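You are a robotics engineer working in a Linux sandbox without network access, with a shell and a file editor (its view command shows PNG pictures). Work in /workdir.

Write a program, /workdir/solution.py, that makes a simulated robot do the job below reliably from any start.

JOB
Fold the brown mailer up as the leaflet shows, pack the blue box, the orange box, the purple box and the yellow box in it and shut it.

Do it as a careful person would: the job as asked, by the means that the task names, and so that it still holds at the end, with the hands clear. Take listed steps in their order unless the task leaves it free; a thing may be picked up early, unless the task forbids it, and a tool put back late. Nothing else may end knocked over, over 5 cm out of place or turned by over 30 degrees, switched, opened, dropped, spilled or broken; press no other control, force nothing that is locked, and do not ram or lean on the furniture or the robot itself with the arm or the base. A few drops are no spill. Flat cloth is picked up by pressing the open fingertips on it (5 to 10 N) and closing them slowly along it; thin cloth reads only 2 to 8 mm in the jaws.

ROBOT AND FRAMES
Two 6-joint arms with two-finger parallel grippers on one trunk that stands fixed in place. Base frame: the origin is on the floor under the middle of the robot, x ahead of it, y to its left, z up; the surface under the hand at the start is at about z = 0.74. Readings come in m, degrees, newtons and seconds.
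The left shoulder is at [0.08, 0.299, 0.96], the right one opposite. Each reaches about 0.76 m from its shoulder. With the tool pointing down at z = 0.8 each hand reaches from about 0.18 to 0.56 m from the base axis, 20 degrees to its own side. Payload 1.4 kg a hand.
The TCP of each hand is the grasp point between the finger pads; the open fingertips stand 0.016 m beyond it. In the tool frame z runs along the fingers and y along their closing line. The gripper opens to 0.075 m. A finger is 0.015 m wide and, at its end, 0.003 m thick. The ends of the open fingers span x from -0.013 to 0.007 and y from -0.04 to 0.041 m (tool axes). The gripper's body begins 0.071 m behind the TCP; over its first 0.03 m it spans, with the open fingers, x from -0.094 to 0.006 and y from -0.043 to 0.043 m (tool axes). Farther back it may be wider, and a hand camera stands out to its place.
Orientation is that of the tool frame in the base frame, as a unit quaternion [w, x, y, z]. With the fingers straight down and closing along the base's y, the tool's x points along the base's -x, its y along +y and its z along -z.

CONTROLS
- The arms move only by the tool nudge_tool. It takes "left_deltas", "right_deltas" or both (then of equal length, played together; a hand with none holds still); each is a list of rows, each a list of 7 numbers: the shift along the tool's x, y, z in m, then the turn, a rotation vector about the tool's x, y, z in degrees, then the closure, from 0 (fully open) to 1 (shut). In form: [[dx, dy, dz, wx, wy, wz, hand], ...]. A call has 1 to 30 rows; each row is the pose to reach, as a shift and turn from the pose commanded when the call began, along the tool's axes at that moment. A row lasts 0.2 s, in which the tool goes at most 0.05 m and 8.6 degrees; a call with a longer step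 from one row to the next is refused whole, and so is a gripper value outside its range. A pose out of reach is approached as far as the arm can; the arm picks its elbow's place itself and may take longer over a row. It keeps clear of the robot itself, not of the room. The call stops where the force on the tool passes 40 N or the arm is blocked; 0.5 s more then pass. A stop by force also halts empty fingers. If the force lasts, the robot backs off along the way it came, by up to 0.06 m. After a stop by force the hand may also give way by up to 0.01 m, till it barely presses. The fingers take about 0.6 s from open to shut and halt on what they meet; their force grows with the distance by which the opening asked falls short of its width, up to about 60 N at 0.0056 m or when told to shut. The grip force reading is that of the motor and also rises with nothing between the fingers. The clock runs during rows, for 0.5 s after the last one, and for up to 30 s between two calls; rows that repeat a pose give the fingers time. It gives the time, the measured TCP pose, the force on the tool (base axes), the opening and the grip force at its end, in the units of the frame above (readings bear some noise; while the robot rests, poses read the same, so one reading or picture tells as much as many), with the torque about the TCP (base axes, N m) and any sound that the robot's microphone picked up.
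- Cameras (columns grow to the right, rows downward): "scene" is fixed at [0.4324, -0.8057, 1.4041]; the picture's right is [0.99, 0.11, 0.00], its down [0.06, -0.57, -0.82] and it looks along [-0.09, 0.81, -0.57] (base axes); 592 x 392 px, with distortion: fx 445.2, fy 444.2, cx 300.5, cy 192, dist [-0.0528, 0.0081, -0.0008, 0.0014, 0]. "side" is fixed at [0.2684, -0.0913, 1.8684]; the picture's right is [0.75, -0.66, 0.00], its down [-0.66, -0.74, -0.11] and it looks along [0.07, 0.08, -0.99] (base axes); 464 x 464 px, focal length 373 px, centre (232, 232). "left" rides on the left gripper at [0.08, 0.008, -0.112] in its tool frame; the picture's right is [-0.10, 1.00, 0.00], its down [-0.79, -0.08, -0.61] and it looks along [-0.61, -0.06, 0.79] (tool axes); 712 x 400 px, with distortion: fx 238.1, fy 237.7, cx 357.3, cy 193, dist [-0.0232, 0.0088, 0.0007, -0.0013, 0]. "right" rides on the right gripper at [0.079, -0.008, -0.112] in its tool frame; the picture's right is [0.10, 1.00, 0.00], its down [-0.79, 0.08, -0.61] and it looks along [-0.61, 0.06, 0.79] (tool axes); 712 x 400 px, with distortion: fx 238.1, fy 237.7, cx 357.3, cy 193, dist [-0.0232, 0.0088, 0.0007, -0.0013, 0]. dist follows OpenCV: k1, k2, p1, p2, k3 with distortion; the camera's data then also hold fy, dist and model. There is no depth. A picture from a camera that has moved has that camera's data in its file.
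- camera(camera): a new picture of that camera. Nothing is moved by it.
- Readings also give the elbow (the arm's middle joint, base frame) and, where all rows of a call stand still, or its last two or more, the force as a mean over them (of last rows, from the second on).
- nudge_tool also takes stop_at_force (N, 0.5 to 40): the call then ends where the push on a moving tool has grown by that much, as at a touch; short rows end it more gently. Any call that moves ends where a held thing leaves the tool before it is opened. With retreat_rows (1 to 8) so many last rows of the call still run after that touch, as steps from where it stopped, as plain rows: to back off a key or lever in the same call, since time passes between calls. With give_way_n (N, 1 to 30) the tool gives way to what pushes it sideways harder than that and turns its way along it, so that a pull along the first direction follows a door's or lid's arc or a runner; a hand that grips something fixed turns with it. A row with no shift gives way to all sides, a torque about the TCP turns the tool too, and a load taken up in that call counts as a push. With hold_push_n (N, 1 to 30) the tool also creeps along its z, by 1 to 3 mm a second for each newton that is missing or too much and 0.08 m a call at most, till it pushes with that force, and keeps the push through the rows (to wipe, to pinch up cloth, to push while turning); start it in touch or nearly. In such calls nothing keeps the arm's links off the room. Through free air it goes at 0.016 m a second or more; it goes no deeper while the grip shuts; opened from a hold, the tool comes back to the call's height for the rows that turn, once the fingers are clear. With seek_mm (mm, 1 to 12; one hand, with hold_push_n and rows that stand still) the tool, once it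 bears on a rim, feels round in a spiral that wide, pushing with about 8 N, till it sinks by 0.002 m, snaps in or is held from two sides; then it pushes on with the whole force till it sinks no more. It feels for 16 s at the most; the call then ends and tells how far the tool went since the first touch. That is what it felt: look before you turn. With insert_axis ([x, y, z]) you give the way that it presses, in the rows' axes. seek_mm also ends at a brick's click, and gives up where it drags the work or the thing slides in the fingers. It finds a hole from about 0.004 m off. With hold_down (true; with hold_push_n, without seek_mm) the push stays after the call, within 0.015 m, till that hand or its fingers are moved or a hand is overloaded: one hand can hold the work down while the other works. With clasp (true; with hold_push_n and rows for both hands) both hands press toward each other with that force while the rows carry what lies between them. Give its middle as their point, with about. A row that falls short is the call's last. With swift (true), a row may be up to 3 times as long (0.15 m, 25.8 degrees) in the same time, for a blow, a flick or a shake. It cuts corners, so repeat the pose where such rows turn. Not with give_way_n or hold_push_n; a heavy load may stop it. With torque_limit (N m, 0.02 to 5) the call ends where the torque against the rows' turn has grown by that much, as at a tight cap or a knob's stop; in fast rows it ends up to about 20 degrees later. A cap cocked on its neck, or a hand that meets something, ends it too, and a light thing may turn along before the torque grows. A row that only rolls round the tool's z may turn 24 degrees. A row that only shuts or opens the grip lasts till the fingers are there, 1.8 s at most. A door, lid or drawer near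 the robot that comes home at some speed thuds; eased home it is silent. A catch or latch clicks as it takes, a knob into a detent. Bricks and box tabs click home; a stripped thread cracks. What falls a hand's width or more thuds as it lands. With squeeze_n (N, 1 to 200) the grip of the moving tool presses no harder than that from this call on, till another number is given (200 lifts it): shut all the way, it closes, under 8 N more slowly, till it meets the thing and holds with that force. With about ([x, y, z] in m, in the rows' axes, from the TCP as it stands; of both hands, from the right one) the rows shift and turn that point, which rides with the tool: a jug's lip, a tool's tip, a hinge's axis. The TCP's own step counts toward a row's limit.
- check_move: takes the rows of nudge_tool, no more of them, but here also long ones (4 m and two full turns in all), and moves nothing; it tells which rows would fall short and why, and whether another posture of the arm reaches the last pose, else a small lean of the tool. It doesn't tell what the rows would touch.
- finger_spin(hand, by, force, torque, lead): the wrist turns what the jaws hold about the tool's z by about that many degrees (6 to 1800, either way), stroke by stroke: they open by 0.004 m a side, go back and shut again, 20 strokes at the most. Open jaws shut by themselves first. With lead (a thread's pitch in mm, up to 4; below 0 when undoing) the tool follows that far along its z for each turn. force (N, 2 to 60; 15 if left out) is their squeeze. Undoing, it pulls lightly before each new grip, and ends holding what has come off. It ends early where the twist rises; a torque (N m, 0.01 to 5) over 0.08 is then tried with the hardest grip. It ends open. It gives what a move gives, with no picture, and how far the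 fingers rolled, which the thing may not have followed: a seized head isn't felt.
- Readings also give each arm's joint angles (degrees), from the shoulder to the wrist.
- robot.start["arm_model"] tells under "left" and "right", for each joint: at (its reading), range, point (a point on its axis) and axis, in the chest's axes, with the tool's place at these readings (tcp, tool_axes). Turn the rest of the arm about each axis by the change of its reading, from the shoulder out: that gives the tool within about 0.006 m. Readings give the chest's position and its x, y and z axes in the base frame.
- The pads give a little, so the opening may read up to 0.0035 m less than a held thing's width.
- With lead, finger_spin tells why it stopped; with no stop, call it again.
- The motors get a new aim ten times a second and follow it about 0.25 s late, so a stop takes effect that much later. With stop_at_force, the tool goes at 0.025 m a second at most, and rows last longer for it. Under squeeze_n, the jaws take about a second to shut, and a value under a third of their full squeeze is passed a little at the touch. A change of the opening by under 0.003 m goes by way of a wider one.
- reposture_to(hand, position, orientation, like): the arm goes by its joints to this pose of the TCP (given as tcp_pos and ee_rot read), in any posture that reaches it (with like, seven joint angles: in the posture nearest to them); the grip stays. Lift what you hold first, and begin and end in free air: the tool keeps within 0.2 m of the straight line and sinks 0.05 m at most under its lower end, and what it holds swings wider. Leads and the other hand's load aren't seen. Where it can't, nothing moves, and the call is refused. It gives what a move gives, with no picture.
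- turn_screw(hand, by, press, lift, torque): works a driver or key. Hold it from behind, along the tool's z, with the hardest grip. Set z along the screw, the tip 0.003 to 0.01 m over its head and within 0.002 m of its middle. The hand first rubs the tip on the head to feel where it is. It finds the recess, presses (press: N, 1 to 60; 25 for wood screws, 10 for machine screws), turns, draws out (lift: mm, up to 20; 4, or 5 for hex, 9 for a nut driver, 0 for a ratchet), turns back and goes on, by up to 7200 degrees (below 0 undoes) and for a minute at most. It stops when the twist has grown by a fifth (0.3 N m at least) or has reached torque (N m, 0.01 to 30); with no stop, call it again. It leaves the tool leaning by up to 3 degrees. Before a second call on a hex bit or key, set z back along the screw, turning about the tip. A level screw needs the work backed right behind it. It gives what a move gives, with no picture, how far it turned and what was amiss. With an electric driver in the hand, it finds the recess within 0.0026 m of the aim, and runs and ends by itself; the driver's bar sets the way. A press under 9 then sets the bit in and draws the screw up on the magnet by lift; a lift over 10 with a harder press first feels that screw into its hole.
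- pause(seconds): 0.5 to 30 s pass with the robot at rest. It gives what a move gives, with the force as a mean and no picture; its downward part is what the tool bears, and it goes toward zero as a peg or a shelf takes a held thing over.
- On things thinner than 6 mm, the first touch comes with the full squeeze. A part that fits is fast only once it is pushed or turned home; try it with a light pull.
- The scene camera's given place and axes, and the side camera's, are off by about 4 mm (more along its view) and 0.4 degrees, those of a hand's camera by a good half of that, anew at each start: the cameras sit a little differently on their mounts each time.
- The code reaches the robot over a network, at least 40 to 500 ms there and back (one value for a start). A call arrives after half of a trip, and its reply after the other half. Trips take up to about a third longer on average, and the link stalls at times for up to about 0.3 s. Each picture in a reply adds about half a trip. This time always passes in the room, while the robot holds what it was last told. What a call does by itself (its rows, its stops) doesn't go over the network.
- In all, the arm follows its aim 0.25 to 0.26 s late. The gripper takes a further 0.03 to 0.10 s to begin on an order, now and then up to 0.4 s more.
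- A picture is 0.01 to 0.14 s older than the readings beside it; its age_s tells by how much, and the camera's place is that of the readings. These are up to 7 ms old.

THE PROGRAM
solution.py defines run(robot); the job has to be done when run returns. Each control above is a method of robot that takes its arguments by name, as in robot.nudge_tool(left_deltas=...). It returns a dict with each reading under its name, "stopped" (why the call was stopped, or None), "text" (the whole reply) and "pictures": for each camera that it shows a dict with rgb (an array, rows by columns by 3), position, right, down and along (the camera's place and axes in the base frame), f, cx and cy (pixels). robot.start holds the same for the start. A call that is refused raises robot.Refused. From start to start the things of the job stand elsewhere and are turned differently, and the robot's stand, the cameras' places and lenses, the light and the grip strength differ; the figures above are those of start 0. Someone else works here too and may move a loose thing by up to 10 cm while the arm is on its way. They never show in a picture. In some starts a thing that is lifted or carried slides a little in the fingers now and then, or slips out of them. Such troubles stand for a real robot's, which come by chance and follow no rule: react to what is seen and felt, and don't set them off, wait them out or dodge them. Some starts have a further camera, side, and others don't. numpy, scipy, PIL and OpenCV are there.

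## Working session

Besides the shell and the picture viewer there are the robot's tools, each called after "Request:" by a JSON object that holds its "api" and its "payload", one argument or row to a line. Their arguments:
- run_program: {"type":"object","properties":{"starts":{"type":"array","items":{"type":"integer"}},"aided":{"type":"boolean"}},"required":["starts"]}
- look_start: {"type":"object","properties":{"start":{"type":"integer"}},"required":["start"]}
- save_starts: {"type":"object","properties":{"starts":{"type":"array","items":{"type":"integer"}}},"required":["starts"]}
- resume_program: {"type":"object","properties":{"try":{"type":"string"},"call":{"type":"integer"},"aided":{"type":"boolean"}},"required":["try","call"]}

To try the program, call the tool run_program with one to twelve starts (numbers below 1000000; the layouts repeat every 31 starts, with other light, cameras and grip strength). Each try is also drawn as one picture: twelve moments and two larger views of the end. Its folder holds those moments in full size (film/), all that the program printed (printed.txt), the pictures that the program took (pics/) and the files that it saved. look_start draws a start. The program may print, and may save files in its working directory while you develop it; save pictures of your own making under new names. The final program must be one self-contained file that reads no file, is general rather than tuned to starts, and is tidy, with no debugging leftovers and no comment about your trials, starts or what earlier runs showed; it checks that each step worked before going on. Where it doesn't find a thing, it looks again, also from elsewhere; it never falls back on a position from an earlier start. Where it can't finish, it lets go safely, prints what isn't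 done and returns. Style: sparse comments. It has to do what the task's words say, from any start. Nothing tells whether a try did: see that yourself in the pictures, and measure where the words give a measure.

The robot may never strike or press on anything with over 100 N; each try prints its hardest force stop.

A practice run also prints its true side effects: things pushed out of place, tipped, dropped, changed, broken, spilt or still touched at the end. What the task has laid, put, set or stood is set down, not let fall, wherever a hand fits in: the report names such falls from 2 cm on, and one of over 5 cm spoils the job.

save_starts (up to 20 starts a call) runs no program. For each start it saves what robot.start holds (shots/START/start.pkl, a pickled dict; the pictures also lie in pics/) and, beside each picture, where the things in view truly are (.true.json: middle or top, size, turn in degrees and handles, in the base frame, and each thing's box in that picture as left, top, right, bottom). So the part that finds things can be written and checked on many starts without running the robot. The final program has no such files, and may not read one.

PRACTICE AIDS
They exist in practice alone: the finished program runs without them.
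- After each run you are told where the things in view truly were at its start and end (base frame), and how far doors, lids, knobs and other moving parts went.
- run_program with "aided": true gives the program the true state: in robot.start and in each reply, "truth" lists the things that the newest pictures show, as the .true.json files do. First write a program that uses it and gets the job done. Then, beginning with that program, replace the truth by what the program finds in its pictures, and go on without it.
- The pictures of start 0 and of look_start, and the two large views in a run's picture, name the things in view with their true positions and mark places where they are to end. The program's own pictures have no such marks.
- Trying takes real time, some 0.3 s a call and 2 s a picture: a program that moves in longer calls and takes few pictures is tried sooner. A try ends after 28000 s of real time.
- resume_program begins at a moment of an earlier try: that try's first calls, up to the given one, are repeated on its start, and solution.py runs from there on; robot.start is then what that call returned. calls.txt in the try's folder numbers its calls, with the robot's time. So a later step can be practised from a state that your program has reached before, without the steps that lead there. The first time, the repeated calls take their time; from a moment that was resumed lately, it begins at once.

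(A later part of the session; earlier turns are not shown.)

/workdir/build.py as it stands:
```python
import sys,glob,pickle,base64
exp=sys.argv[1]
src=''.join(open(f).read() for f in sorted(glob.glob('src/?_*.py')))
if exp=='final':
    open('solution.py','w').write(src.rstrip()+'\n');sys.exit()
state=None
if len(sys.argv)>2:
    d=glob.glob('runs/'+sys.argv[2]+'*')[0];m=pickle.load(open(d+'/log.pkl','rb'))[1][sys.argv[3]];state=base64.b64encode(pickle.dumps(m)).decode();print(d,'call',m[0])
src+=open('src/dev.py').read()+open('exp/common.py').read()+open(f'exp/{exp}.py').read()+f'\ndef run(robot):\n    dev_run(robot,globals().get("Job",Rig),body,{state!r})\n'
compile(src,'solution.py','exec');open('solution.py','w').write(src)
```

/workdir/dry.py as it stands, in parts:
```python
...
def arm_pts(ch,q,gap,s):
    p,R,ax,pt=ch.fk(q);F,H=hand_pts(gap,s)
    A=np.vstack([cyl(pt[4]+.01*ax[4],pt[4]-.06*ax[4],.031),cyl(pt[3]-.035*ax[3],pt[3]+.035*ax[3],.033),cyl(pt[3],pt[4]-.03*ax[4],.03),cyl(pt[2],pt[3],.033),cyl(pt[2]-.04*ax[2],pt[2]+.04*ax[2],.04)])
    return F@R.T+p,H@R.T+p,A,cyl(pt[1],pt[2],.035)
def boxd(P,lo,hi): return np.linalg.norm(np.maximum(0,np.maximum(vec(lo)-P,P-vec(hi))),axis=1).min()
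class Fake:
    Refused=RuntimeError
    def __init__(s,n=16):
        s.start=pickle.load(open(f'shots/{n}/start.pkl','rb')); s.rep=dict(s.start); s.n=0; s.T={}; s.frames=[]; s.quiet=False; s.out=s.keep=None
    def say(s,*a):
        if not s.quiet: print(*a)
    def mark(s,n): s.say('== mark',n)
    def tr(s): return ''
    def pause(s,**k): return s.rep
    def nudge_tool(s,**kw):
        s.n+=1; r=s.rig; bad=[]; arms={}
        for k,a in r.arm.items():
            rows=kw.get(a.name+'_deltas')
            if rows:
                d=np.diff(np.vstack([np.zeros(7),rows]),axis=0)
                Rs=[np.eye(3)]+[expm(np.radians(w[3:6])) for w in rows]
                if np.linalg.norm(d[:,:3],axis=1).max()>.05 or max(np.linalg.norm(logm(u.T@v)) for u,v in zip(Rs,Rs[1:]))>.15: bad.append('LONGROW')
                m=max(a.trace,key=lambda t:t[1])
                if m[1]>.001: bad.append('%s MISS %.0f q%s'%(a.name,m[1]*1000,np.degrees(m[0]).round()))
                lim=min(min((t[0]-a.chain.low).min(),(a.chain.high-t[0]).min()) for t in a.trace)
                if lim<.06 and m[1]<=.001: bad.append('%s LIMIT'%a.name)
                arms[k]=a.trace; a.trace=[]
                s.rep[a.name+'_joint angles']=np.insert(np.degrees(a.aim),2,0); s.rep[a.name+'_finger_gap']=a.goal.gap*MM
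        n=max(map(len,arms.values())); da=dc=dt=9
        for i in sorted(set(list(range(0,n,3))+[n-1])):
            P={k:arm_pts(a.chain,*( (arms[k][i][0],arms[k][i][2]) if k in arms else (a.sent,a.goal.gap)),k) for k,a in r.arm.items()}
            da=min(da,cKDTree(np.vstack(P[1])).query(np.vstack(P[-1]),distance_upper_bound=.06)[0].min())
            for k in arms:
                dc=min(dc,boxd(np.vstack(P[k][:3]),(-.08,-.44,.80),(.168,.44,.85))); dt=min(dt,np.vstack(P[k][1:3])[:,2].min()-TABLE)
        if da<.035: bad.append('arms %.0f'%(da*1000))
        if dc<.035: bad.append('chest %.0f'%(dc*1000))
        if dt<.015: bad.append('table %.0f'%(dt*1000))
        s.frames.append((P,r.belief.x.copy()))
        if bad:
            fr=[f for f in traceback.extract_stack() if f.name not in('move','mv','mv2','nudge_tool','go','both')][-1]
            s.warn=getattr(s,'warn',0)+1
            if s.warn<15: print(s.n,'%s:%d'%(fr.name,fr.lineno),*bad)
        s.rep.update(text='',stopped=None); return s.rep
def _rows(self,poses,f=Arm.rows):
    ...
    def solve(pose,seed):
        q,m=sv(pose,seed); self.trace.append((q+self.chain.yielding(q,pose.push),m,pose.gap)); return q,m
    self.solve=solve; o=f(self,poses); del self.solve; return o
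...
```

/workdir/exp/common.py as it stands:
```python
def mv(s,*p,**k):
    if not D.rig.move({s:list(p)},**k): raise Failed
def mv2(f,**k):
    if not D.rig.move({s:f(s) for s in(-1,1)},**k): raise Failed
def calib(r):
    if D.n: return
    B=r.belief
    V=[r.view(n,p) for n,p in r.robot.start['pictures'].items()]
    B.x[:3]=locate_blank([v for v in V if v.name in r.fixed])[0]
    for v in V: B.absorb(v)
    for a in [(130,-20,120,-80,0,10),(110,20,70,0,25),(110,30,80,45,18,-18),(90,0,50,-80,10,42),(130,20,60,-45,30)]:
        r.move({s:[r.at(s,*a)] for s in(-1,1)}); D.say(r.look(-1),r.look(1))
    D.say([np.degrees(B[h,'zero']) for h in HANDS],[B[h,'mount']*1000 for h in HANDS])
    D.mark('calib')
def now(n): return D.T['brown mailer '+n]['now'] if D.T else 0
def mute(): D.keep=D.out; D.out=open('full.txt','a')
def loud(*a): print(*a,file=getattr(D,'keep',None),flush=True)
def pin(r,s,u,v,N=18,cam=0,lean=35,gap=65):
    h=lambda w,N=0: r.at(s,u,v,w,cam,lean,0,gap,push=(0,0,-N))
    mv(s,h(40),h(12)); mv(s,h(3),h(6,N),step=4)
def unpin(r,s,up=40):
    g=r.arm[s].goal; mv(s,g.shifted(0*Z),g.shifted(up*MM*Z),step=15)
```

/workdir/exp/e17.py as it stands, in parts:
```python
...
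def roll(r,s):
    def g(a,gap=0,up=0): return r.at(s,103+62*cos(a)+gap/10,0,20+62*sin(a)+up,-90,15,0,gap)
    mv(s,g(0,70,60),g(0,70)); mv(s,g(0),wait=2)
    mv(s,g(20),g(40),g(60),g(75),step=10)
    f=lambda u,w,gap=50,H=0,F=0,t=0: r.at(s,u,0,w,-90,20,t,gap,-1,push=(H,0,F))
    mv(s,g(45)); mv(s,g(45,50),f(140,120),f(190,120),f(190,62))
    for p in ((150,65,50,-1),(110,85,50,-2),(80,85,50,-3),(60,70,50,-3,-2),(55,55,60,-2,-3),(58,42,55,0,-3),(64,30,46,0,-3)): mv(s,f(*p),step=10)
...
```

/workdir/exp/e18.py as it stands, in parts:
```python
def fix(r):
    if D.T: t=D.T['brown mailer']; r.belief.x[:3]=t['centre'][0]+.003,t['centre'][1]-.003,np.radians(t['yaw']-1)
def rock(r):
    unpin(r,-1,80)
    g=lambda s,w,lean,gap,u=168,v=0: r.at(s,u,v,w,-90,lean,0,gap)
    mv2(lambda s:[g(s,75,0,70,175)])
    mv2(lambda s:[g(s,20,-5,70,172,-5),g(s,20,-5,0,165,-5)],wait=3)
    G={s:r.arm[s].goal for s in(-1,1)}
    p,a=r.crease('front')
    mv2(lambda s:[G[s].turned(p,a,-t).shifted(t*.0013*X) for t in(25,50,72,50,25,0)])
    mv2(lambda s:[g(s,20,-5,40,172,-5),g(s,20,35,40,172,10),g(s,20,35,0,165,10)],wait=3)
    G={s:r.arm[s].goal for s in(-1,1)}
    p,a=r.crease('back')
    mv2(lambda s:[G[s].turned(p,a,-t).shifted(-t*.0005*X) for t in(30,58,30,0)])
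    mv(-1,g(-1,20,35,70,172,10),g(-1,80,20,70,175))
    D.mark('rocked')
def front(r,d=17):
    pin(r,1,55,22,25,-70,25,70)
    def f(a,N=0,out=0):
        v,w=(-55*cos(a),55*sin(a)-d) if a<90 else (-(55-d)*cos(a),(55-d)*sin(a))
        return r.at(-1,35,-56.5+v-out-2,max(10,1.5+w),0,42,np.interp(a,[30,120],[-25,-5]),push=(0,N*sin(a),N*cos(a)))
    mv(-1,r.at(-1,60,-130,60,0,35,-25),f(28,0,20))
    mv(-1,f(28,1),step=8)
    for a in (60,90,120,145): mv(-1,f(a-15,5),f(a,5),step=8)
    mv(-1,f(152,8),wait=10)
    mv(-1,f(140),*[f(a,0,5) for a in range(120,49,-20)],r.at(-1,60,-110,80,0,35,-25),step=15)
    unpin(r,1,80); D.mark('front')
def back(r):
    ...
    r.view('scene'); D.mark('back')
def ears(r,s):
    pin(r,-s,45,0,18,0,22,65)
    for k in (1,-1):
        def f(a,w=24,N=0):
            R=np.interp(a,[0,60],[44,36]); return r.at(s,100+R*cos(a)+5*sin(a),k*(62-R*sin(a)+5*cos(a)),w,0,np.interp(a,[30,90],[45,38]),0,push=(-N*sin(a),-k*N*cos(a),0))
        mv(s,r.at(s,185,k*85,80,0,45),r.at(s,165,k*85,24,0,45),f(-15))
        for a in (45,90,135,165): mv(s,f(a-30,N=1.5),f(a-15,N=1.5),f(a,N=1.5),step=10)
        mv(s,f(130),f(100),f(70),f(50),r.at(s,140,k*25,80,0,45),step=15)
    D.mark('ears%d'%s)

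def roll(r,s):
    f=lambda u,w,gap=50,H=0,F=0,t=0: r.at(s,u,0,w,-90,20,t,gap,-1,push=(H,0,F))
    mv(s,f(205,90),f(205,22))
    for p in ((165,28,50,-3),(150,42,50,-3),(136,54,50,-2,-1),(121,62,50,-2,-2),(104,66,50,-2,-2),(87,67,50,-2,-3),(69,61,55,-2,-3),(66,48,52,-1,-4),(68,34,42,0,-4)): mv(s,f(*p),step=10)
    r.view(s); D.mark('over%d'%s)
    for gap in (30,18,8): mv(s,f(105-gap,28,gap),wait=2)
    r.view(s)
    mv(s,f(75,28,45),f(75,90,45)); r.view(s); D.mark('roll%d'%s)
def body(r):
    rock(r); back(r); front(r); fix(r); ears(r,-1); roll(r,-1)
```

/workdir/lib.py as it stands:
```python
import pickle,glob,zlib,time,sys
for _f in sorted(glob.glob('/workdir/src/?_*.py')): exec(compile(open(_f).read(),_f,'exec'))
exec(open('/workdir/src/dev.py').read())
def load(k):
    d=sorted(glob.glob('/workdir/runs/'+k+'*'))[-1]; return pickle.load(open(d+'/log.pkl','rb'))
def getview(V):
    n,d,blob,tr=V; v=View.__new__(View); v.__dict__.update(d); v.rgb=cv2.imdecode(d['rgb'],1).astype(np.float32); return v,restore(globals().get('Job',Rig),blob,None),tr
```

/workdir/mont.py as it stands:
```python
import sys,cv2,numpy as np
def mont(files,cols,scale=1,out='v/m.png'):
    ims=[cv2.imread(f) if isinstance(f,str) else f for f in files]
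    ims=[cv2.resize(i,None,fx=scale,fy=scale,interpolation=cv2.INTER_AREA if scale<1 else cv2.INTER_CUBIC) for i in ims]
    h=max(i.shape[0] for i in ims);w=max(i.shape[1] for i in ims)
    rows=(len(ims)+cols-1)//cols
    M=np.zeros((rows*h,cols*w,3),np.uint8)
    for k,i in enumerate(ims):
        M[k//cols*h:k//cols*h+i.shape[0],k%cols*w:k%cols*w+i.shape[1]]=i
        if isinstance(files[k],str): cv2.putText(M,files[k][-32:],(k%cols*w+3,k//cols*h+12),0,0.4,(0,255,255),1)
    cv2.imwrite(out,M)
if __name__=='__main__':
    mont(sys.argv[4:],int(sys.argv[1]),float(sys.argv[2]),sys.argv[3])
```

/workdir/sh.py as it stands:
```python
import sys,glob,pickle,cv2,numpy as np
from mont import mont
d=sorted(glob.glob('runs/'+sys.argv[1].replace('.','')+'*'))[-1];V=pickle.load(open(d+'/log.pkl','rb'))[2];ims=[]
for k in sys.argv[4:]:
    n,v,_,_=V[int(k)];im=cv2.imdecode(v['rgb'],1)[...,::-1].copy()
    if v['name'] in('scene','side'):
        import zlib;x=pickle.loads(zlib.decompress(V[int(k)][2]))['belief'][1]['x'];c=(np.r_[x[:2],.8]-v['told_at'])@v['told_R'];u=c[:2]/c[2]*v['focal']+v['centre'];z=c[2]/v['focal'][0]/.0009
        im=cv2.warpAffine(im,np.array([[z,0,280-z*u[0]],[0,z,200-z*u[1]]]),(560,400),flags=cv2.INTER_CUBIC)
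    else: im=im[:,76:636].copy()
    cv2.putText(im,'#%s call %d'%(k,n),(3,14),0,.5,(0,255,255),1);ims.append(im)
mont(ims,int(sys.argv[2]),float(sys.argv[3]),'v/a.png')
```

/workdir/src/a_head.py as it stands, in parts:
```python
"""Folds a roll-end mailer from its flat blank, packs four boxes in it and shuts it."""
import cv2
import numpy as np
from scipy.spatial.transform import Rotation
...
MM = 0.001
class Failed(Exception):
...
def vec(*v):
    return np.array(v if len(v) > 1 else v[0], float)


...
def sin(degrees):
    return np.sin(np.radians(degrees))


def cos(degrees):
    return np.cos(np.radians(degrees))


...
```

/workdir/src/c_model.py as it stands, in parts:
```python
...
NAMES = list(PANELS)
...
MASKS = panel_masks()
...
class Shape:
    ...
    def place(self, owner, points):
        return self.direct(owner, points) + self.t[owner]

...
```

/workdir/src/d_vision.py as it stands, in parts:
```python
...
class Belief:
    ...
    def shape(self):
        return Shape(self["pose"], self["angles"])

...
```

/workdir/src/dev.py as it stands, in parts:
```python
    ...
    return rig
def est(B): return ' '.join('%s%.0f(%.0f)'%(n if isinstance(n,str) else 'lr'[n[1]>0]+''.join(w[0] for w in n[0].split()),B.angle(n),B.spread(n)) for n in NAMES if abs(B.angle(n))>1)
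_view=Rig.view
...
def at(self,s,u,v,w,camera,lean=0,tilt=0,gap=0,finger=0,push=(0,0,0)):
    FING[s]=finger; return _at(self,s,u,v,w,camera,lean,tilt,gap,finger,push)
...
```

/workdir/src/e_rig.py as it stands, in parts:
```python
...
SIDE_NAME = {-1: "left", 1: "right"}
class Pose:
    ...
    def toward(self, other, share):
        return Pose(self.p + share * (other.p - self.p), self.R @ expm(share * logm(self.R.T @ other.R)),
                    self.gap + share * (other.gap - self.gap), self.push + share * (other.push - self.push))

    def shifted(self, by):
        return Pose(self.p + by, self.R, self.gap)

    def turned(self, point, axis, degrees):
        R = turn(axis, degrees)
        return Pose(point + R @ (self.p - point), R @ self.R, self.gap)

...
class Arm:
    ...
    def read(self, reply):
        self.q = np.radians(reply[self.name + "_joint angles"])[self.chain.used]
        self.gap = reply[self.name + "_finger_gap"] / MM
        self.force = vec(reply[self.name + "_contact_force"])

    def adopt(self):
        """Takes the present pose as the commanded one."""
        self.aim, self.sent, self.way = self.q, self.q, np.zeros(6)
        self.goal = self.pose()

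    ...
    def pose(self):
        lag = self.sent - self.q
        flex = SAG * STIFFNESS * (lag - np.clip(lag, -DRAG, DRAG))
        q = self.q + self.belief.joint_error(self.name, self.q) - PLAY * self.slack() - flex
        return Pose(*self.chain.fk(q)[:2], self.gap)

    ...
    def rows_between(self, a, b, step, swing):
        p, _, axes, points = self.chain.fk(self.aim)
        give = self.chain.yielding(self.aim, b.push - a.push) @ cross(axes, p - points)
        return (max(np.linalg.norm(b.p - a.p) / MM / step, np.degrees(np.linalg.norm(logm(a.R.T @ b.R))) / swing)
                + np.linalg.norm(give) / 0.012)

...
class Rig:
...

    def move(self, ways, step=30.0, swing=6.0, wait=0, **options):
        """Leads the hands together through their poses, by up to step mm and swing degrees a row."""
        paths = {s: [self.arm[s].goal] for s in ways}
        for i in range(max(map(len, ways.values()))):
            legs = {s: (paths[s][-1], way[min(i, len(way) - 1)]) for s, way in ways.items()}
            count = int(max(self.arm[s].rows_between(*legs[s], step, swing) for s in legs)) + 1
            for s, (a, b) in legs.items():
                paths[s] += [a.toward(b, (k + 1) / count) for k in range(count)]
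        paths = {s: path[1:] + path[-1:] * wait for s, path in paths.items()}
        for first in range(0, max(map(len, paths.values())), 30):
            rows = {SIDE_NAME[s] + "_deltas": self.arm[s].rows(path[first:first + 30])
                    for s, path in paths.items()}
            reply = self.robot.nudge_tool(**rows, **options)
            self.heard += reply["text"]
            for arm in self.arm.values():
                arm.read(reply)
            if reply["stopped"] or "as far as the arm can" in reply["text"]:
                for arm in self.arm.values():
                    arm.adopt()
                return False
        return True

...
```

```bash
cd /workdir; ./lg 0 170; python3 sh.py 0 2 1 1 2
```

```text
55 L(60 -1 82.7)e(-1 -1 -3)F(1 0 -1)g65 M(-3 -3 2 y1) ri58 rt5
56 L(-176 -2 74.4)e(-1 -2 -1)F(0 -3 0)g70 R(174 -2 74.1)e(-1 -2 -1)F(1 -2 0)g70 li50 lt8
57 L(-167 -6 23.0)e(-2 -1 3)F(-2 -4 2)g2 R(165 -6 21.7)e(0 -1 2)F(1 -2 1)g2 M(-5 -3 2 y1) li77 lt13 ri82 rt8
58 L(-167 19 39.1)e(-2 24 19)F(-2 -3 7)g2 R(166 20 41.1)e(1 25 21)F(2 -4 11)g2 M(-3 10 37 y1) tilt30 li90 lo-9 lt9 ri97 ro-9 rt1
59 L(-167 9 19.4)e(-2 -1 -1)F(-2 0 0)g2 R(167 11 19.4)e(2 1 -1)F(2 -1 -1)g2 M(-2 10 2 y1) B5 li76 lo1 lt13 ri82 ro0 rt7
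60 L(-167 7 19.3)e(-2 -3 -1)F(-1 2 -1)g2 R(167 6 17.9)e(2 -4 -2)F(1 4 -1)g2 M(-2 7 3 y0) B15 li80 lt10 ri87 ro-2 rt4
61 L(-175 -2 78.4)e(0 -2 -2)F(0 0 -2)g69 li54 lt8
== mark rocked 61 real 37
62 R(170 7 17.4)e(0 -3 -3)F(0 -1 2)g2 M(-4 7 4 y1) lo-2 ri74
63 L(-77 252 31.8)e(-7 3 0)F(-2 -3 2)g0 M(-1 8 4 y0) tilt1 BL16
64 L(-64 9 108.9)e(1 11 6)F(0 2 2)g0 M(-4 -2 2 y3) B113 BL121 L8 ro0 rt2
65 L(-63 -6 59.0)e(2 2 3)F(1 3 6)g0 B138 BL147 L10 lbe-3 lo0 rbe-3
66 L(-62 -13 49.6)e(3 4 6)F(-1 5 6)g0 B142 BL161 L20 lbe-10 rbe-10
67 L(-171 141 145.1)e(-1 -2 -6)F(0 0 -2)g0 M(-6 1 4 y2) B76 BL82 lbe-1 rbe-1
68 L(-171 141 145.1)e(-1 -2 -6)F(1 0 0)g0 
69 R(170 9 82.2)e(0 -1 -3)F(-1 -1 -2)g60 M(-8 -2 4 y2) ri60 rt3
   pic#0 scene M(-3 -3 4 y1) 
== mark back 70 real 79
71 R(54 20 11.7)e(-1 -2 0)F(1 0 1)g70 B70 BL75 L5
72 R(51 18 3.8)e(-4 -4 -2)F(1 0 22)g70 M(-3 -3 1 y1) 
73 L(-35 -129 10.9)e(0 -2 1)F(0 -2 2)g0 
74 L(-30 -102 18.2)e(5 5 8)F(-1 -1 1)g0 
75 L(-22 -46 67.0)e(13 40 35)F(0 0 -1)g0 
76 L(-32 -19 62.3)e(3 40 23)F(0 -2 1)g0 
77 L(-39 -12 40.7)e(-4 28 6)F(-1 -5 2)g0 
78 L(-46 -15 15.5)e(-11 12 -8)F(0 -2 0)g0 
79 L(-52 -14 7.0)e(-17 11 -12)F(-2 -4 3)g0 lt6
80 L(-60 -110 79.9)e(0 0 0)F(2 2 -1)g0 
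81 R(55 20 82.6)e(0 -2 -3)F(1 0 -2)g70 M(-3 -3 3 y1) 
== mark front 81 real 122
82 R(45 2 15.2)e(0 2 3)F(-1 0 1)g66 
83 R(46 0 3.8)e(1 0 -2)F(-2 3 16)g66 M(-3 -3 1 y1) 
84 L(-153 86 26.9)e(-12 8 3)F(-3 3 2)g0 B67 BL73 li50
85 L(-150 57 33.8)e(-20 19 10)F(-11 6 4)g0 B75 BL81 lbe13 lw13
86 L(-100 36 41.7)e(5 10 18)F(-4 -3 3)g0 M(-1 -1 1 y0) B70 BL78 lbe98 lw107
87 L(-77 46 34.8)e(1 13 11)F(-5 -5 2)g0 B64 BL71 lbe136 lw120
88 L(-68 61 32.1)e(-1 13 8)F(-3 -3 1)g0 B52 BL57 lbe153 lw72
89 L(-142 22 76.8)e(-2 -3 -3)F(1 2 -1)g0 B61 BL65 lbe80 lw64
90 L(-143 -80 23.6)e(-2 -2 0)F(0 -3 1)g0 
91 L(-124 -30 31.3)e(6 9 7)F(-1 -3 0)g0 
92 L(-97 -25 28.8)e(8 1 5)F(-1 -3 1)g0 
93 L(-74 -42 24.6)e(4 -9 1)F(1 1 1)g0 
94 L(-67 -62 20.4)e(-1 -14 -4)F(-1 0 -1)g0 
95 L(-140 -26 77.7)e(0 -1 -2)F(1 0 -2)g0 
== mark ears-1 95 real 174
96 L(-204 -2 22.4)e(1 -2 0)F(0 0 1)g50 
97 L(-159 1 29.7)e(6 1 2)F(-4 -3 0)g50 li95 lo2 lt15
98 L(-145 1 42.9)e(5 1 1)F(-2 0 0)g50 li104 lo9
99 L(-129 0 53.6)e(7 0 0)F(-1 -1 -2)g50 li68 lo0 lt9
100 L(-115 -1 59.7)e(6 -1 -2)F(-2 -2 1)g50 li77 lo4 lt11
101 L(-97 -3 63.2)e(7 -3 -3)F(-3 -4 0)g50 li57 lo0 lt7
102 L(-80 -5 60.5)e(7 -5 -6)F(-1 -2 0)g50 
103 L(-61 -7 53.9)e(8 -7 -7)F(-5 -5 0)g55 
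104 L(-65 -8 37.4)e(1 -8 -11)F(-2 -2 1)g52 
105 L(-75 -13 21.1)e(-7 -13 -13)F(0 1 2)g42 
   pic#1 left 
== mark over-1 106 real 205
107 L(-76 -4 21.8)e(-1 -4 -6)F(1 1 0)g30 
108 L(-88 -1 26.0)e(-1 -1 -2)F(3 3 -1)g18 
109 L(-99 -2 24.9)e(-2 -2 -3)F(3 2 -1)g8 
   pic#2 left 
111 L(-77 -2 88.1)e(-2 -2 -2)F(-1 0 -1)g45 
   pic#3 left 
== mark roll-1 112 real 217
== mark end 112 real 217
```

View /workdir/v/a.png

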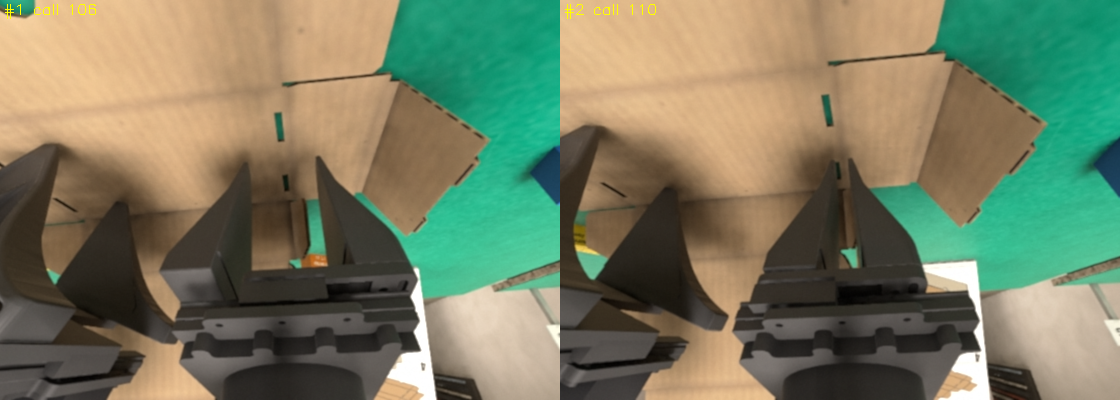

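```bash
cd /workdir; python3 - <<'E'
s=open('exp/e18.py').read()
s=s.replace("mv2(lambda s:[G[s].turned(p,a,-t).shifted(t*.0013*X) for t in(25,50,72,50,25,0)])","mv2(lambda s:[G[s].turned(p,a,-t).shifted(t*.0013*X) for t in(25,50,72)],wait=3); mv2(lambda s:[G[s].turned(p,a,-t).shifted(t*.0013*X+.035*Z) for t in(60,30,0)]+[G[s]])")
a=s.index('def ears'); b=s.index('def roll')
s=s[:a]+'''def ears(r,s):
    pin(r,-s,45,0,18,0,22,65)
    for k in (1,-1):
        def f(a,w=26,N=0,out=0):
            R=np.interp(a,[0,60],[42,36]); return r.at(s,100+R*cos(a)+5*sin(a)+out,k*(65-R*sin(a)+3*cos(a)),w,0,35,np.interp(a,[30,100],[-20,0])*(k>0),np.interp(a,[30,100],[35,0])*(k>0),1,push=(-N*sin(a),-k*N*cos(a),0))
        mv(s,r.at(s,165,k*40,80,0,35),f(-18,65,0,15),f(-18))
        for a in (60,140): mv(s,*[f(a-d,N=1.5) for d in(60,40,20,0)],step=10)
        mv(s,f(110),f(80),f(55),r.at(s,140,k*25,80,0,35),step=15)
    D.mark('ears%d'%s)
'''+s[b:]
s=s.replace('''    mv(s,f(205,90),f(205,22))
    for p in ((165,28,50,-3),(150,42,50,-3),(136,54,50,-2,-1),''','''    def g(a,gap=0,up=0): return r.at(s,103+62*cos(a)+gap/10,0,20+62*sin(a)+up,-90,15,0,gap)
    mv(s,g(0,70,60),g(0,70),g(0),wait=3)
    mv(s,g(20),g(40),g(60),g(75),g(90),step=10)
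    mv(s,g(70),g(50),g(50,50),f(140,120),f(185,120),f(185,58))
    for p in ((140,58,50,-2,-1),''')
s=s.replace("    for a in (60,90,120,145): mv(-1,f(a-15,5),f(a,5),step=8)","    mv(-1,*[f(a,5) for a in range(45,146,20)],step=8)")
open('exp/e18.py','w').write(s)
E
python3 dry.py e18 .387 -.039 -90 | grep -v ==; python3 build.py e18 024 inners
```

```text
7 rock:15 left MISS 1 q[21. 67. 47. 86. 82. 19.]
48 calls
runs/024_start16 call 54
```

Request:
{"api": "resume_program", "payload": {
  "try": "024_start16",
  "call": 54,
  "aided": true
}}

```text
start 16: the program ran to its end; ended at 202 s after 29 calls; force stops 0; side effects: sm box is still touched; sm box left back ear is still touched; sm box flap is still touched; picture: runs/031_start16/film.png
truly, at the start (base frame, m): brown mailer middle [0.4, -0.049, 0.741], turned -89.0 degrees; blue box middle [0.457, 0.328, 0.757], turned 102.0 degrees; brown mailer inside top [0.404, -0.049, 0.743], turned -89.0 degrees; orange box middle [0.673, 0.11, 0.754], turned -122.0 degrees; purple box middle [0.667, -0.241, 0.754], turned -167.0 degrees; yellow box middle [0.552, -0.227, 0.751], turned 33.0 degrees; brown mailer right front ear middle [0.32, -0.175, 0.741], turned to -0.0 degrees (shut 90.0, open 0.0); brown mailer right outer wall middle [0.402, -0.18, 0.741], turned to 0.0 degrees (shut 90.0, open 0.0); brown mailer right wall top middle [0.403, -0.211, 0.741], turned to 0.0 degrees (shut 90.0, open 0.0); brown mailer front wall middle [0.316, -0.05, 0.741], turned to -0.0 degrees (shut 90.0, open 0.0); brown mailer right inner wall middle [0.403, -0.241, 0.741], turned to 0.0 degrees (shut 90.0, open 0.0); brown mailer right back ear middle [0.485, -0.172, 0.741], turned to 0.0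 degrees (shut 90.0, open 0.0); brown mailer back wall middle [0.484, -0.047, 0.741], turned to -0.0 degrees (shut 90.0, open 0.0); brown mailer left front ear middle [0.315, 0.074, 0.741], turned to -0.0 degrees (shut 90.0, open 0.0); brown mailer left outer wall middle [0.398, 0.082, 0.741], turned to -0.0 degrees (shut 90.0, open 0.0); brown mailer right lid wing middle [0.57, -0.158, 0.741], turned to 0.0 degrees (shut 90.0, open 0.0)
truly, at the end (base frame, m): brown mailer middle [0.404, -0.033, 0.742], turned -88.0 degrees; blue box middle [0.457, 0.328, 0.757], turned 102.0 degrees; brown mailer inside top [0.408, -0.033, 0.743], turned -88.0 degrees; orange box middle [0.673, 0.11, 0.754], turned -122.0 degrees; purple box middle [0.667, -0.241, 0.754], turned -167.0 degrees; yellow box middle [0.552, -0.227, 0.751], turned 33.0 degrees; brown mailer left back ear middle [0.449, 0.09, 0.769], turned to 27.9 degrees (shut 90.0, open 0.0); brown mailer left inner wall middle [0.398, 0.144, 0.767], turned to 56.5 degrees (shut 90.0, open 0.0); brown mailer left outer wall middle [0.4, 0.098, 0.742], turned to -0.2 degrees (shut 90.0, open 0.0); brown mailer left wall top middle [0.399, 0.129, 0.742], turned to 8.1 degrees (shut 90.0, open 0.0); brown mailer right outer wall middle [0.409, -0.164, 0.741], turned to 0.1 degrees (shut 90.0, open 0.0); brown mailer back wall middle [0.465, -0.031, 0.769], turned to 81.0 degrees (shut 90.0, open 0.0); brown mailer left lid wing middle [0.476, 0.081, 0.851], turned to 0.7 degrees (shut 90.0, open 0.0); brown mailer front wall middle [0.32, -0.036, 0.742], turned to 0.9 degrees (shut 90.0, open 0.0); brown mailer right back ear middle [0.469, -0.156, 0.767], turned to -1.0 degrees (shut 90.0, open 0.0); brown mailer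 right front ear middle [0.326, -0.16, 0.742], turned to 1.2 degrees (shut 90.0, open 0.0)
truly, parts that move: brown mailer right front ear turns from 90 (shut) to 0 (open) degrees: -0 at the start, -0 to 1.4 on the way, 1.2 at the end; brown mailer right outer wall turns from 90 (shut) to 0 (open) degrees: 0 at the start, -18.7 to 1 on the way, 0.1 at the end; brown mailer right wall top turns from 90 (shut) to 0 (open) degrees: 0 at the start, -0.6 to 8.7 on the way, 4.3 at the end; brown mailer front wall turns from 90 (shut) to 0 (open) degrees: -0 at the start, -0 to 0.9 on the way, 0.9 at the end; brown mailer right inner wall turns from 90 (shut) to 0 (open) degrees: 0 at the start, 0 to 107.8 on the way, 59 at the end; brown mailer right back ear turns from 90 (shut) to 0 (open) degrees: 0 at the start, -3.3 to 0.3 on the way, -1 at the end; brown mailer back wall turns from 90 (shut) to 0 (open) degrees: -0 at the start, -0 to 138 on the way, 81 at the end; brown mailer left front ear turns from 90 (shut) to 0 (open) degrees: -0 at the start, -0 to 0.3 on the way, 0.3 at the end
```

```bash
cd /workdir; ./lg 0 170 | tail -n +4; python3 sh.py 0 2 1 1 2
```

```text
58 L(-164 14 42.9)e(0 -21 -13)F(0 -9 8)g2 R(166 11 42.1)e(0 -25 -14)F(1 -12 15)g2 M(-2 5 42 y0) tilt27 li106 lo-18 lt3 ri108 ro-19 rt-1
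59 L(-165 5 48.7)e(0 10 29)F(-2 -3 14)g2 R(165 3 46.4)e(0 8 26)F(0 -1 15)g2 M(-3 -7 44 y1) tilt39 li93 lo-9 lt6 ri98 ro-10 rt1
60 L(-167 9 20.8)e(-2 -1 1)F(-1 0 2)g2 R(168 13 20.5)e(3 3 0)F(2 1 1)g2 M(-3 -13 3 y-1) tilt1 B10 li79 lo0 lt11 ri81 ro0 rt8
61 L(-165 4 19.2)e(0 -6 -1)F(1 2 2)g2 R(169 7 17.5)e(4 -3 -2)F(0 2 0)g2 M(-1 -18 2 y-1) B14 li81 ri85 rt6
62 L(-174 -2 77.2)e(1 -2 -3)F(1 -1 -2)g69 li57 lt8
== mark rocked 62 real 48
63 R(169 7 19.9)e(-1 -3 0)F(-2 -1 2)g2 M(-6 -22 4 y0) tilt1 ri69
64 L(-75 250 32.9)e(-5 1 1)F(-2 -5 2)g0 M(-3 -22 4 y0) BL14
65 L(-65 10 109.2)e(0 13 6)F(-1 3 2)g0 M(-2 -35 2 y3) tilt1 B97 BL104 F2 L7
66 L(-66 -9 53.5)e(-1 -1 -3)F(0 3 4)g0 B128 BL131 L3
67 L(-67 -13 43.0)e(-2 4 -1)F(-2 4 7)g0 B138 BL140 lbe-3 rbe-3
68 L(-170 139 145.9)e(0 -4 -5)F(1 0 -1)g0 M(-4 -32 3 y2) tilt1 B69 BL70 lbe-1 rbe-1
69 L(-171 139 146.2)e(-1 -4 -5)F(0 -2 -1)g0 
70 R(171 7 83.2)e(1 -3 -2)F(-1 0 -2)g60 M(-6 -33 3 y2) ri59
   pic#0 scene M(-3 -3 3 y1) 
== mark back 71 real 98
72 R(55 23 12.6)e(0 1 1)F(1 -1 2)g70 L1
73 R(55 19 3.6)e(0 -3 -2)F(-1 2 21)g70 M(-3 -3 1 y1) 
74 L(-35 -128 10.1)e(0 -1 0)F(-1 0 2)g0 
75 L(-29 -101 16.8)e(6 6 6)F(-1 -2 1)g0 
76 L(-47 -15 15.9)e(-12 13 -7)F(-2 -3 1)g0 
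77 L(-49 -16 7.6)e(-14 9 -12)F(0 -4 4)g0 
78 L(-61 -111 77.9)e(-1 -1 -2)F(1 2 -2)g0 
79 R(56 21 83.0)e(1 -1 -3)F(2 0 -2)g70 
== mark front 79 real 136
80 R(45 1 15.7)e(0 1 4)F(-1 0 2)g66 
81 R(45 -2 4.4)e(0 -2 -2)F(-1 3 16)g66 
82 L(-140 82 28.1)e(-1 1 2)F(0 0 2)g35 
83 L(-139 54 31.7)e(-16 18 6)F(-1 -2 0)g23 B81 BL79 lbe28 stopped in row 9 (left hand): the held thing left the tool; the commanded pose is now the measured one
EXC Failed() [('body', 748), ('ears', 733), ('mv', 666)]
== mark end 83 real 153Traceback (most recent call last):
  File "/workdir/sh.py", line 5, in <module>
    n,v,_,_=V[int(k)];im=cv2.imdecode(v['rgb'],1)[...,::-1].copy()
            ~^^^^^^^^
IndexError: list index out of range
```

View /workdir/v/a.png

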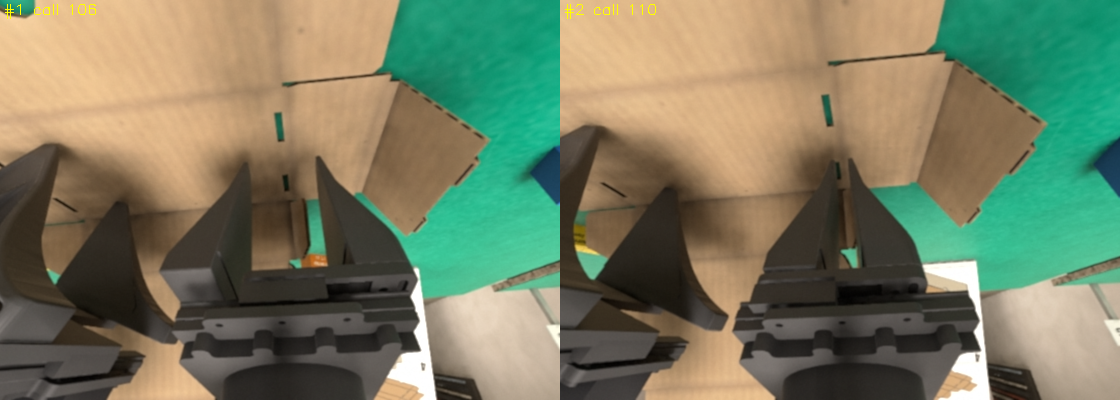

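```bash
cd /workdir; python3 - <<'E'
s=open('src/e_rig.py').read()
a=s.index('    def move('); b=s.index('    def at(')
s=s[:a]+'''    def plan(self, ways, step, swing):
        paths = {s: [self.arm[s].goal] for s in ways}
        for i in range(max(map(len, ways.values()))):
            legs = {s: (paths[s][-1], way[min(i, len(way) - 1)]) for s, way in ways.items()}
            count = int(max(self.arm[s].rows_between(*legs[s], step, swing) for s in legs)) + 1
            for s, (a, b) in legs.items():
                paths[s] += [a.toward(b, (k + 1) / count) for k in range(count)]
        return {s: path[1:] for s, path in paths.items()}

    def move(self, ways, step=30.0, swing=6.0, wait=0, **options):
        """Leads the hands together through their poses, by up to step mm and swing degrees a row."""
        paths = {s: path + path[-1:] * wait for s, path in self.plan(ways, step, swing).items()}
        slips = 0
        while any(paths.values()):
            rows = {SIDE_NAME[s] + "_deltas": self.arm[s].rows(path[:30]) for s, path in paths.items()}
            reply = self.robot.nudge_tool(**rows, **options)
            self.heard += reply["text"]
            for arm in self.arm.values():
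                arm.read(reply)
            if not (reply["stopped"] or "as far as the arm can" in reply["text"]):
                paths = {s: path[30:] for s, path in paths.items()}
                continue
            slip = re.search(r"stopped in row (\\d+).*left the tool", reply["text"])
            row = int(slip[1]) - 1 if slip else 0
            rest = {s: paths[s][row:] if s in paths else [arm.goal] for s, arm in self.arm.items()}
            for arm in self.arm.values():
                arm.adopt()
            slips += 1
            if not slip or slips > 4:
                raise Failed(reply["stopped"] or "a pose was out of reach")
            paths = self.plan(rest, step, swing)

    def go(self, s, *poses, **options):
        self.move({s: poses}, **options)

    def both(self, way, **options):
        self.move({s: way(s) for s in self.arm}, **options)

'''+s[b:]
open('src/e_rig.py','w').write(s)
s=open('src/a_head.py').read().replace('import cv2\n','import re\n\nimport cv2\n'); open('src/a_head.py','w').write(s)
s=open('exp/common.py').read()
s=s.replace("    if not D.rig.move({s:list(p)},**k): raise Failed","    D.rig.go(s,*p,**k)").replace("    if not D.rig.move({s:f(s) for s in(-1,1)},**k): raise Failed","    D.rig.both(f,**k)")
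open('exp/common.py','w').write(s)
s=open('dry.py').read()
s=s.replace("da=dc=dt=9\n","da=dc=dt=9; touch={}; tree=cKDTree(r.belief.shape().place(CO,CP))\n")
s=s.replace("            for k in arms:\n","""            for k in arms:
                for j,lim in((0,.003),(1,.012),(2,.015)):
                    d,ix=tree.query(P[k][j],distance_upper_bound=lim)
                    for o in set(CO[ix[d<lim]]):
                        if j or VERB: key='LR'[k>0]+'fha'[j]+':'+nm(NAMES[o]); touch[key]=min(touch.get(key,9),d[d<lim][CO[ix[d<lim]]==o].min())
""")
s=s.replace("        s.frames.append","        bad+=['%s %.0f'%(k,v*1000) for k,v in touch.items()]\n        s.frames.append")
s=s.replace("class Fake:","""import os; VERB=os.environ.get('F')
CO,_v,_u=np.nonzero(MASKS[:,::3,::3]); CP=np.c_[_u*3-300,_v*3-300,0*_u+1.5]*MM
class Fake:""").replace("s.warn<15","s.warn<40")
open('dry.py','w').write(s)
s=open('src/dev.py').read()
s=s.replace("def est(B): return ' '.join('%s%.0f(%.0f)'%(n if isinstance(n,str) else 'lr'[n[1]>0]+''.join(w[0] for w in n[0].split()),","def nm(n): return {'front':'F','back':'B','lid':'L','flap':'T'}.get(n,n) if isinstance(n,str) else 'lr'[n[1]>0]+''.join(w[0] for w in n[0].split())\ndef est(B): return ' '.join('%s%.0f(%.0f)'%(nm(n),")
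open('src/dev.py','w').write(s)
s=open('exp/e18.py').read()
s=s.replace("mv2(lambda s:[G[s].turned(p,a,-t).shifted(t*.0013*X) for t in(25,50,72)],wait=3); mv2(lambda s:[G[s].turned(p,a,-t).shifted(t*.0013*X+.035*Z) for t in(60,30,0)]+[G[s]])",
 "mv2(lambda s:[G[s].turned(p,a,-t).shifted(vec(x,0,z)*MM) for t,x,z in((0,0,15),(30,80,45),(35,80,0),(55,80,0),(72,80,0))],wait=3); mv2(lambda s:[G[s].turned(p,a,-t).shifted(vec(x,0,z)*MM) for t,x,z in((60,80,30),(30,60,30),(0,0,15))]+[G[s]])")
s=s.replace("np.interp(a,[30,100],[35,0])*(k>0)","40*(k>0)").replace("pin(r,-s,45,0,18,0,22,65)","pin(r,-s,48,5,18,-75,25,65)")
s=s.replace("    rock(r); back(r); front(r); fix(r); ears(r,-1); roll(r,-1)","""    E=r.belief.expect
    for s in(-1,1): E(('inner',s),55,5); E(('top',s),6,3)
    rock(r); back(r); E('back',75,5); front(r); E('front',78,5); fix(r); ears(r,-1); E(('front ear',-1),70,5); E(('back ear',-1),70,5); roll(r,-1)""")
open('exp/e18.py','w').write(s)
E
python3 dry.py e18 .387 -.039 -90 | grep -v ==; python3 build.py e18 024 inners
```

```text
7 rock:15 left MISS 1 q[21. 67. 47. 86. 82. 19.]
17 pin:20 Rh:L 9
18 pin:20 Rh:L 8
21 front:25 Lh:li 2
22 front:26 Lh:li 3
23 front:27 Lh:li 3
24 unpin:22 Rh:L 7
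26 pin:20 Rh:F 1 Rh:rfe 2
48 calls
runs/024_start16 call 54
```

```bash
cd /workdir; python3 - <<'E'
s=open('dry.py').read()
s=s.replace("m,pose.gap)); return","m,pose.gap,q)); return")
s=s.replace("                for j,lim in((0,.003)","                dc=min(dc,boxd(np.vstack(P[k][:3]),(-.08,-.44,.80),(.168,.44,.85))); P[k]=arm_pts(r.arm[k].chain,arms[k][i][3],arms[k][i][2],k)\n                for j,lim in((0,.003)")
s=s.replace("                dc=min(dc,boxd(np.vstack(P[k][:3]),(-.08,-.44,.80),(.168,.44,.85))); dt=","                dt=")
open('dry.py','w').write(s)
s=open('exp/e18.py').read()
s=s.replace("r.at(-1,35,-56.5+v-out-2,max(10,1.5+w),0,42,","r.at(-1,42,-56.5+v-out-2,max(10,1.5+w),0,34,").replace("pin(r,1,55,22,25,-70,25,70)","pin(r,1,58,17,25,-70,25,70)")
open('exp/e18.py','w').write(s)
E
python3 dry.py e18 .387 -.039 -90 | grep -v ==; python3 build.py e18 024 inners
```

```text
7 rock:15 left MISS 1 q[21. 67. 47. 86. 82. 19.]
18 pin:20 Rh:L 11
24 unpin:22 Rh:L 12
48 calls
runs/024_start16 call 54
```

Request:
{"api": "resume_program", "payload": {
  "try": "024_start16",
  "call": 54,
  "aided": true
}}

```text
start 16: the program ran to its end; ended at 246 s after 52 calls; force stops 0; side effects: sm box is still touched; sm box left inner is still touched; picture: runs/032_start16/film.png
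truly, at the start (base frame, m): brown mailer middle [0.4, -0.049, 0.741], turned -89.0 degrees; blue box middle [0.457, 0.328, 0.757], turned 102.0 degrees; brown mailer inside top [0.404, -0.049, 0.743], turned -89.0 degrees; orange box middle [0.673, 0.11, 0.754], turned -122.0 degrees; purple box middle [0.667, -0.241, 0.754], turned -167.0 degrees; yellow box middle [0.552, -0.227, 0.751], turned 33.0 degrees; brown mailer right front ear middle [0.32, -0.175, 0.741], turned to -0.0 degrees (shut 90.0, open 0.0); brown mailer right outer wall middle [0.402, -0.18, 0.741], turned to 0.0 degrees (shut 90.0, open 0.0); brown mailer right wall top middle [0.403, -0.211, 0.741], turned to 0.0 degrees (shut 90.0, open 0.0); brown mailer front wall middle [0.316, -0.05, 0.741], turned to -0.0 degrees (shut 90.0, open 0.0); brown mailer right inner wall middle [0.403, -0.241, 0.741], turned to 0.0 degrees (shut 90.0, open 0.0); brown mailer right back ear middle [0.485, -0.172, 0.741], turned to 0.0 degrees (shut 90.0, open 0.0); brown mailer back wall middle [0.484, -0.047, 0.741], turned to -0.0 degrees (shut 90.0, open 0.0); brown mailer left front ear middle [0.315, 0.074, 0.741], turned to -0.0 degrees (shut 90.0, open 0.0); brown mailer left outer wall middle [0.398, 0.082, 0.741], turned to -0.0 degrees (shut 90.0, open 0.0); brown mailer right lid wing middle [0.57, -0.158, 0.741], turned to 0.0 degrees (shut 90.0, open 0.0)
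truly, at the end (base frame, m): brown mailer middle [0.419, -0.031, 0.741], turned -89.0 degrees; blue box middle [0.457, 0.328, 0.757], turned 102.0 degrees; brown mailer inside top [0.423, -0.031, 0.743], turned -89.0 degrees; orange box middle [0.673, 0.11, 0.754], turned -122.0 degrees; purple box middle [0.667, -0.241, 0.754], turned -167.0 degrees; yellow box middle [0.552, -0.227, 0.751], turned 33.0 degrees; brown mailer left inner wall middle [0.416, 0.094, 0.812], turned to 66.7 degrees (shut 90.0, open 0.0); brown mailer left wall top middle [0.415, 0.108, 0.788], turned to 8.0 degrees (shut 90.0, open 0.0); brown mailer left front ear middle [0.369, 0.075, 0.776], turned to 73.4 degrees (shut 90.0, open 0.0); brown mailer front wall middle [0.35, -0.033, 0.766], turned to 63.5 degrees (shut 90.0, open 0.0); brown mailer left outer wall middle [0.416, 0.089, 0.763], turned to 51.7 degrees (shut 90.0, open 0.0); brown mailer right outer wall middle [0.422, -0.162, 0.742], turned to 0.5 degrees (shut 90.0, open 0.0); brown mailer back wall middle [0.502, -0.029, 0.747], turned to 11.5 degrees (shut 90.0, open 0.0); brown mailer right front ear middle [0.354, -0.158, 0.765], turned to 0.9 degrees (shut 90.0, open 0.0); brown mailer right wall top middle [0.423, -0.193, 0.742], turned to 3.5 degrees (shut 90.0, open 0.0); brown mailer right back ear middle [0.504, -0.154, 0.747], turned to 0.8 degrees (shut 90.0, open 0.0)
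truly, parts that move: brown mailer right front ear turns from 90 (shut) to 0 (open) degrees: -0 at the start, -0 to 1.3 on the way, 0.9 at the end; brown mailer right outer wall turns from 90 (shut) to 0 (open) degrees: 0 at the start, -2.3 to 1.4 on the way, 0.5 at the end; brown mailer right wall top turns from 90 (shut) to 0 (open) degrees: 0 at the start, 0 to 7.8 on the way, 3.5 at the end; brown mailer front wall turns from 90 (shut) to 0 (open) degrees: -0 at the start, -0 to 119.8 on the way, 63.5 at the end; brown mailer right inner wall turns from 90 (shut) to 0 (open) degrees: 0 at the start, 0 to 84.4 on the way, 58 at the end; brown mailer right back ear turns from 90 (shut) to 0 (open) degrees: 0 at the start, 0 to 0.8 on the way, 0.8 at the end; brown mailer back wall turns from 90 (shut) to 0 (open) degrees: -0 at the start, -0 to 11.5 on the way, 11.5 at the end; brown mailer left front ear turns from 90 (shut) to 0 (open) degrees: -0 at the start, -0 to 143.4 on the way, 73.4 at the end
```

```bash
cd /workdir; ./lg 0 170 | tail -n +4; python3 sh.py 0 2 1 1 2
```

```text
58 L(-169 23 60.9)e(-4 2 5)F(0 1 4)g2 R(167 24 60.8)e(1 2 5)F(1 2 3)g2 M(-4 42 59 y1) tilt73 li79 ri84 ro-2
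59 L(-167 -8 23.2)e(-2 -3 3)F(0 -2 3)g2 R(166 -7 22.5)e(1 -2 3)F(1 -1 4)g2 M(-4 -6 2 y1) F34 ro0 rt5
60 L(-168 11 21.1)e(-3 1 1)F(-3 0 1)g2 R(167 13 21.5)e(2 3 1)F(1 1 3)g2 M(-4 -4 2 y2) tilt1 li75 lo2
61 L(-169 8 19.6)e(-4 -2 0)F(1 2 -1)g2 R(166 6 22.8)e(1 -4 3)F(1 2 2)g2 M(-4 -9 2 y1) B16 li77
62 L(-174 -2 76.6)e(1 -2 -3)F(-1 -1 -1)g69 li51 lt8
== mark rocked 62 real 47
63 R(169 6 20.3)e(-1 -4 0)F(0 0 2)g2 M(-6 -9 2 y1) ri71 rt4
64 L(-79 253 32.2)e(-9 4 0)F(-4 -6 3)g0 M(-5 -6 4 y0) tilt1 BL15
65 L(-65 -2 103.4)e(0 1 0)F(-1 0 2)g0 M(-4 -8 2 y1) B10 lo0
66 L(-71 -27 44.0)e(-6 -18 -12)F(-1 -2 2)g0 
67 L(-79 -46 20.4)e(-14 -29 -24)F(-2 0 2)g0 
68 L(-170 142 147.4)e(0 -1 -4)F(0 2 -1)g0 BL9
69 L(-170 142 147.4)e(0 -1 -3)F(1 3 0)g0 
70 R(170 8 84.1)e(0 -2 -1)F(0 0 -3)g60 M(-8 -17 12 y2) tilt10 ri58
   pic#0 scene M(-3 -3 12 y1) tilt10 
== mark back 71 real 85
72 R(58 16 12.8)e(0 -1 1)F(1 -1 2)g70 
73 R(56 13 4.2)e(-2 -4 -2)F(-1 3 22)g70 M(-3 -4 1 y1) 
74 L(-39 -128 11.3)e(3 -1 1)F(-2 -1 3)g0 
75 L(-37 -102 16.3)e(5 5 6)F(-2 -3 1)g0 
76 L(-35 -45 29.7)e(7 -18 6)F(-1 -8 10)g0 F120
77 L(-35 -50 21.8)e(7 -25 2)F(-1 -9 10)g0 
78 L(-60 -110 79.6)e(0 0 0)F(2 2 -2)g0 F68
79 R(58 16 83.7)e(0 -1 -2)F(1 -1 -1)g70 M(-3 -3 12 y1) tilt11 
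== mark front 79 real 116
80 R(46 5 13.9)e(-2 0 2)F(-1 0 2)g65 M(-3 -3 10 y1) tilt9 
81 R(44 2 4.5)e(-4 -3 -2)F(0 1 17)g65 M(-3 -4 1 y1) 
82 L(-140 78 24.0)e(-1 -3 -2)F(-2 -1 2)g40 
83 L(-115 30 28.1)e(7 -6 2)F(-2 -4 1)g40 
84 L(-69 49 34.9)e(6 9 9)F(0 -2 0)g40 
85 L(-142 25 80.1)e(-2 0 0)F(-2 -4 -1)g0 
86 L(-139 -82 27.1)e(0 -1 1)F(-1 0 3)g0 
87 L(-120 -33 30.6)e(2 3 5)F(-3 -4 1)g0 F87 lfe69
88 L(-74 -43 28.0)e(2 -3 2)F(0 2 1)g0 F63 lfe143
89 L(-141 -28 78.1)e(-1 -3 -2)F(1 -1 -2)g0 lfe73
== mark ears-1 89 real 144
90 L(-167 1 31.1)e(-2 1 11)F(-2 -3 5)g2 li81
91 L(-128 2 86.0)e(-25 2 4)F(-5 -1 2)g2 lfe76 li25 lo64 lt6
92 L(-185 -1 56.5)e(0 -1 -2)F(2 1 1)g50 lfe73 li45 lo29
93 L(-137 0 60.0)e(3 0 2)F(-3 -3 2)g50 li85 lo41 lt14
94 L(-118 -1 62.3)e(3 -1 0)F(-4 -3 2)g50 li91 lo57 lt16
95 L(-101 -1 65.9)e(3 -1 0)F(-3 -1 2)g50 lfe78 li89 lo69
96 L(-83 -2 64.9)e(4 -2 -2)F(-4 -3 2)g50 lfe84 li86 lo78 lt14
97 L(-63 -2 57.6)e(6 -2 -3)F(-4 -3 1)g55 lfe89 lo89
98 L(-63 -3 43.3)e(3 -3 -5)F(-2 -1 3)g52 li103 lt16
99 L(-63 -4 41.4)e(5 -4 7)F(1 0 8)g42 li109 lt13
   pic#1 left 
== mark over-1 100 real 171
101 L(-69 -2 41.4)e(6 -2 13)F(-2 -3 8)g38 li112
102 L(-72 -2 41.6)e(15 -2 14)F(0 -2 7)g35 li113
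103 L(-72 -2 42.5)e(25 -2 15)F(1 0 7)g34 
   pic#2 left 
105 L(-72 -3 88.1)e(3 -3 -2)F(-1 0 -2)g45 lfe74 li67 lo52 lt8
   pic#3 left 
== mark roll-1 106 real 183
== mark end 106 real 183
```

```bash
cd /workdir; cp v/a.png v/b.png; ./fm 0 200; python3 mont.py 1 1 v/a.png v/b.png v/a.png
```

```text
(no output)
```

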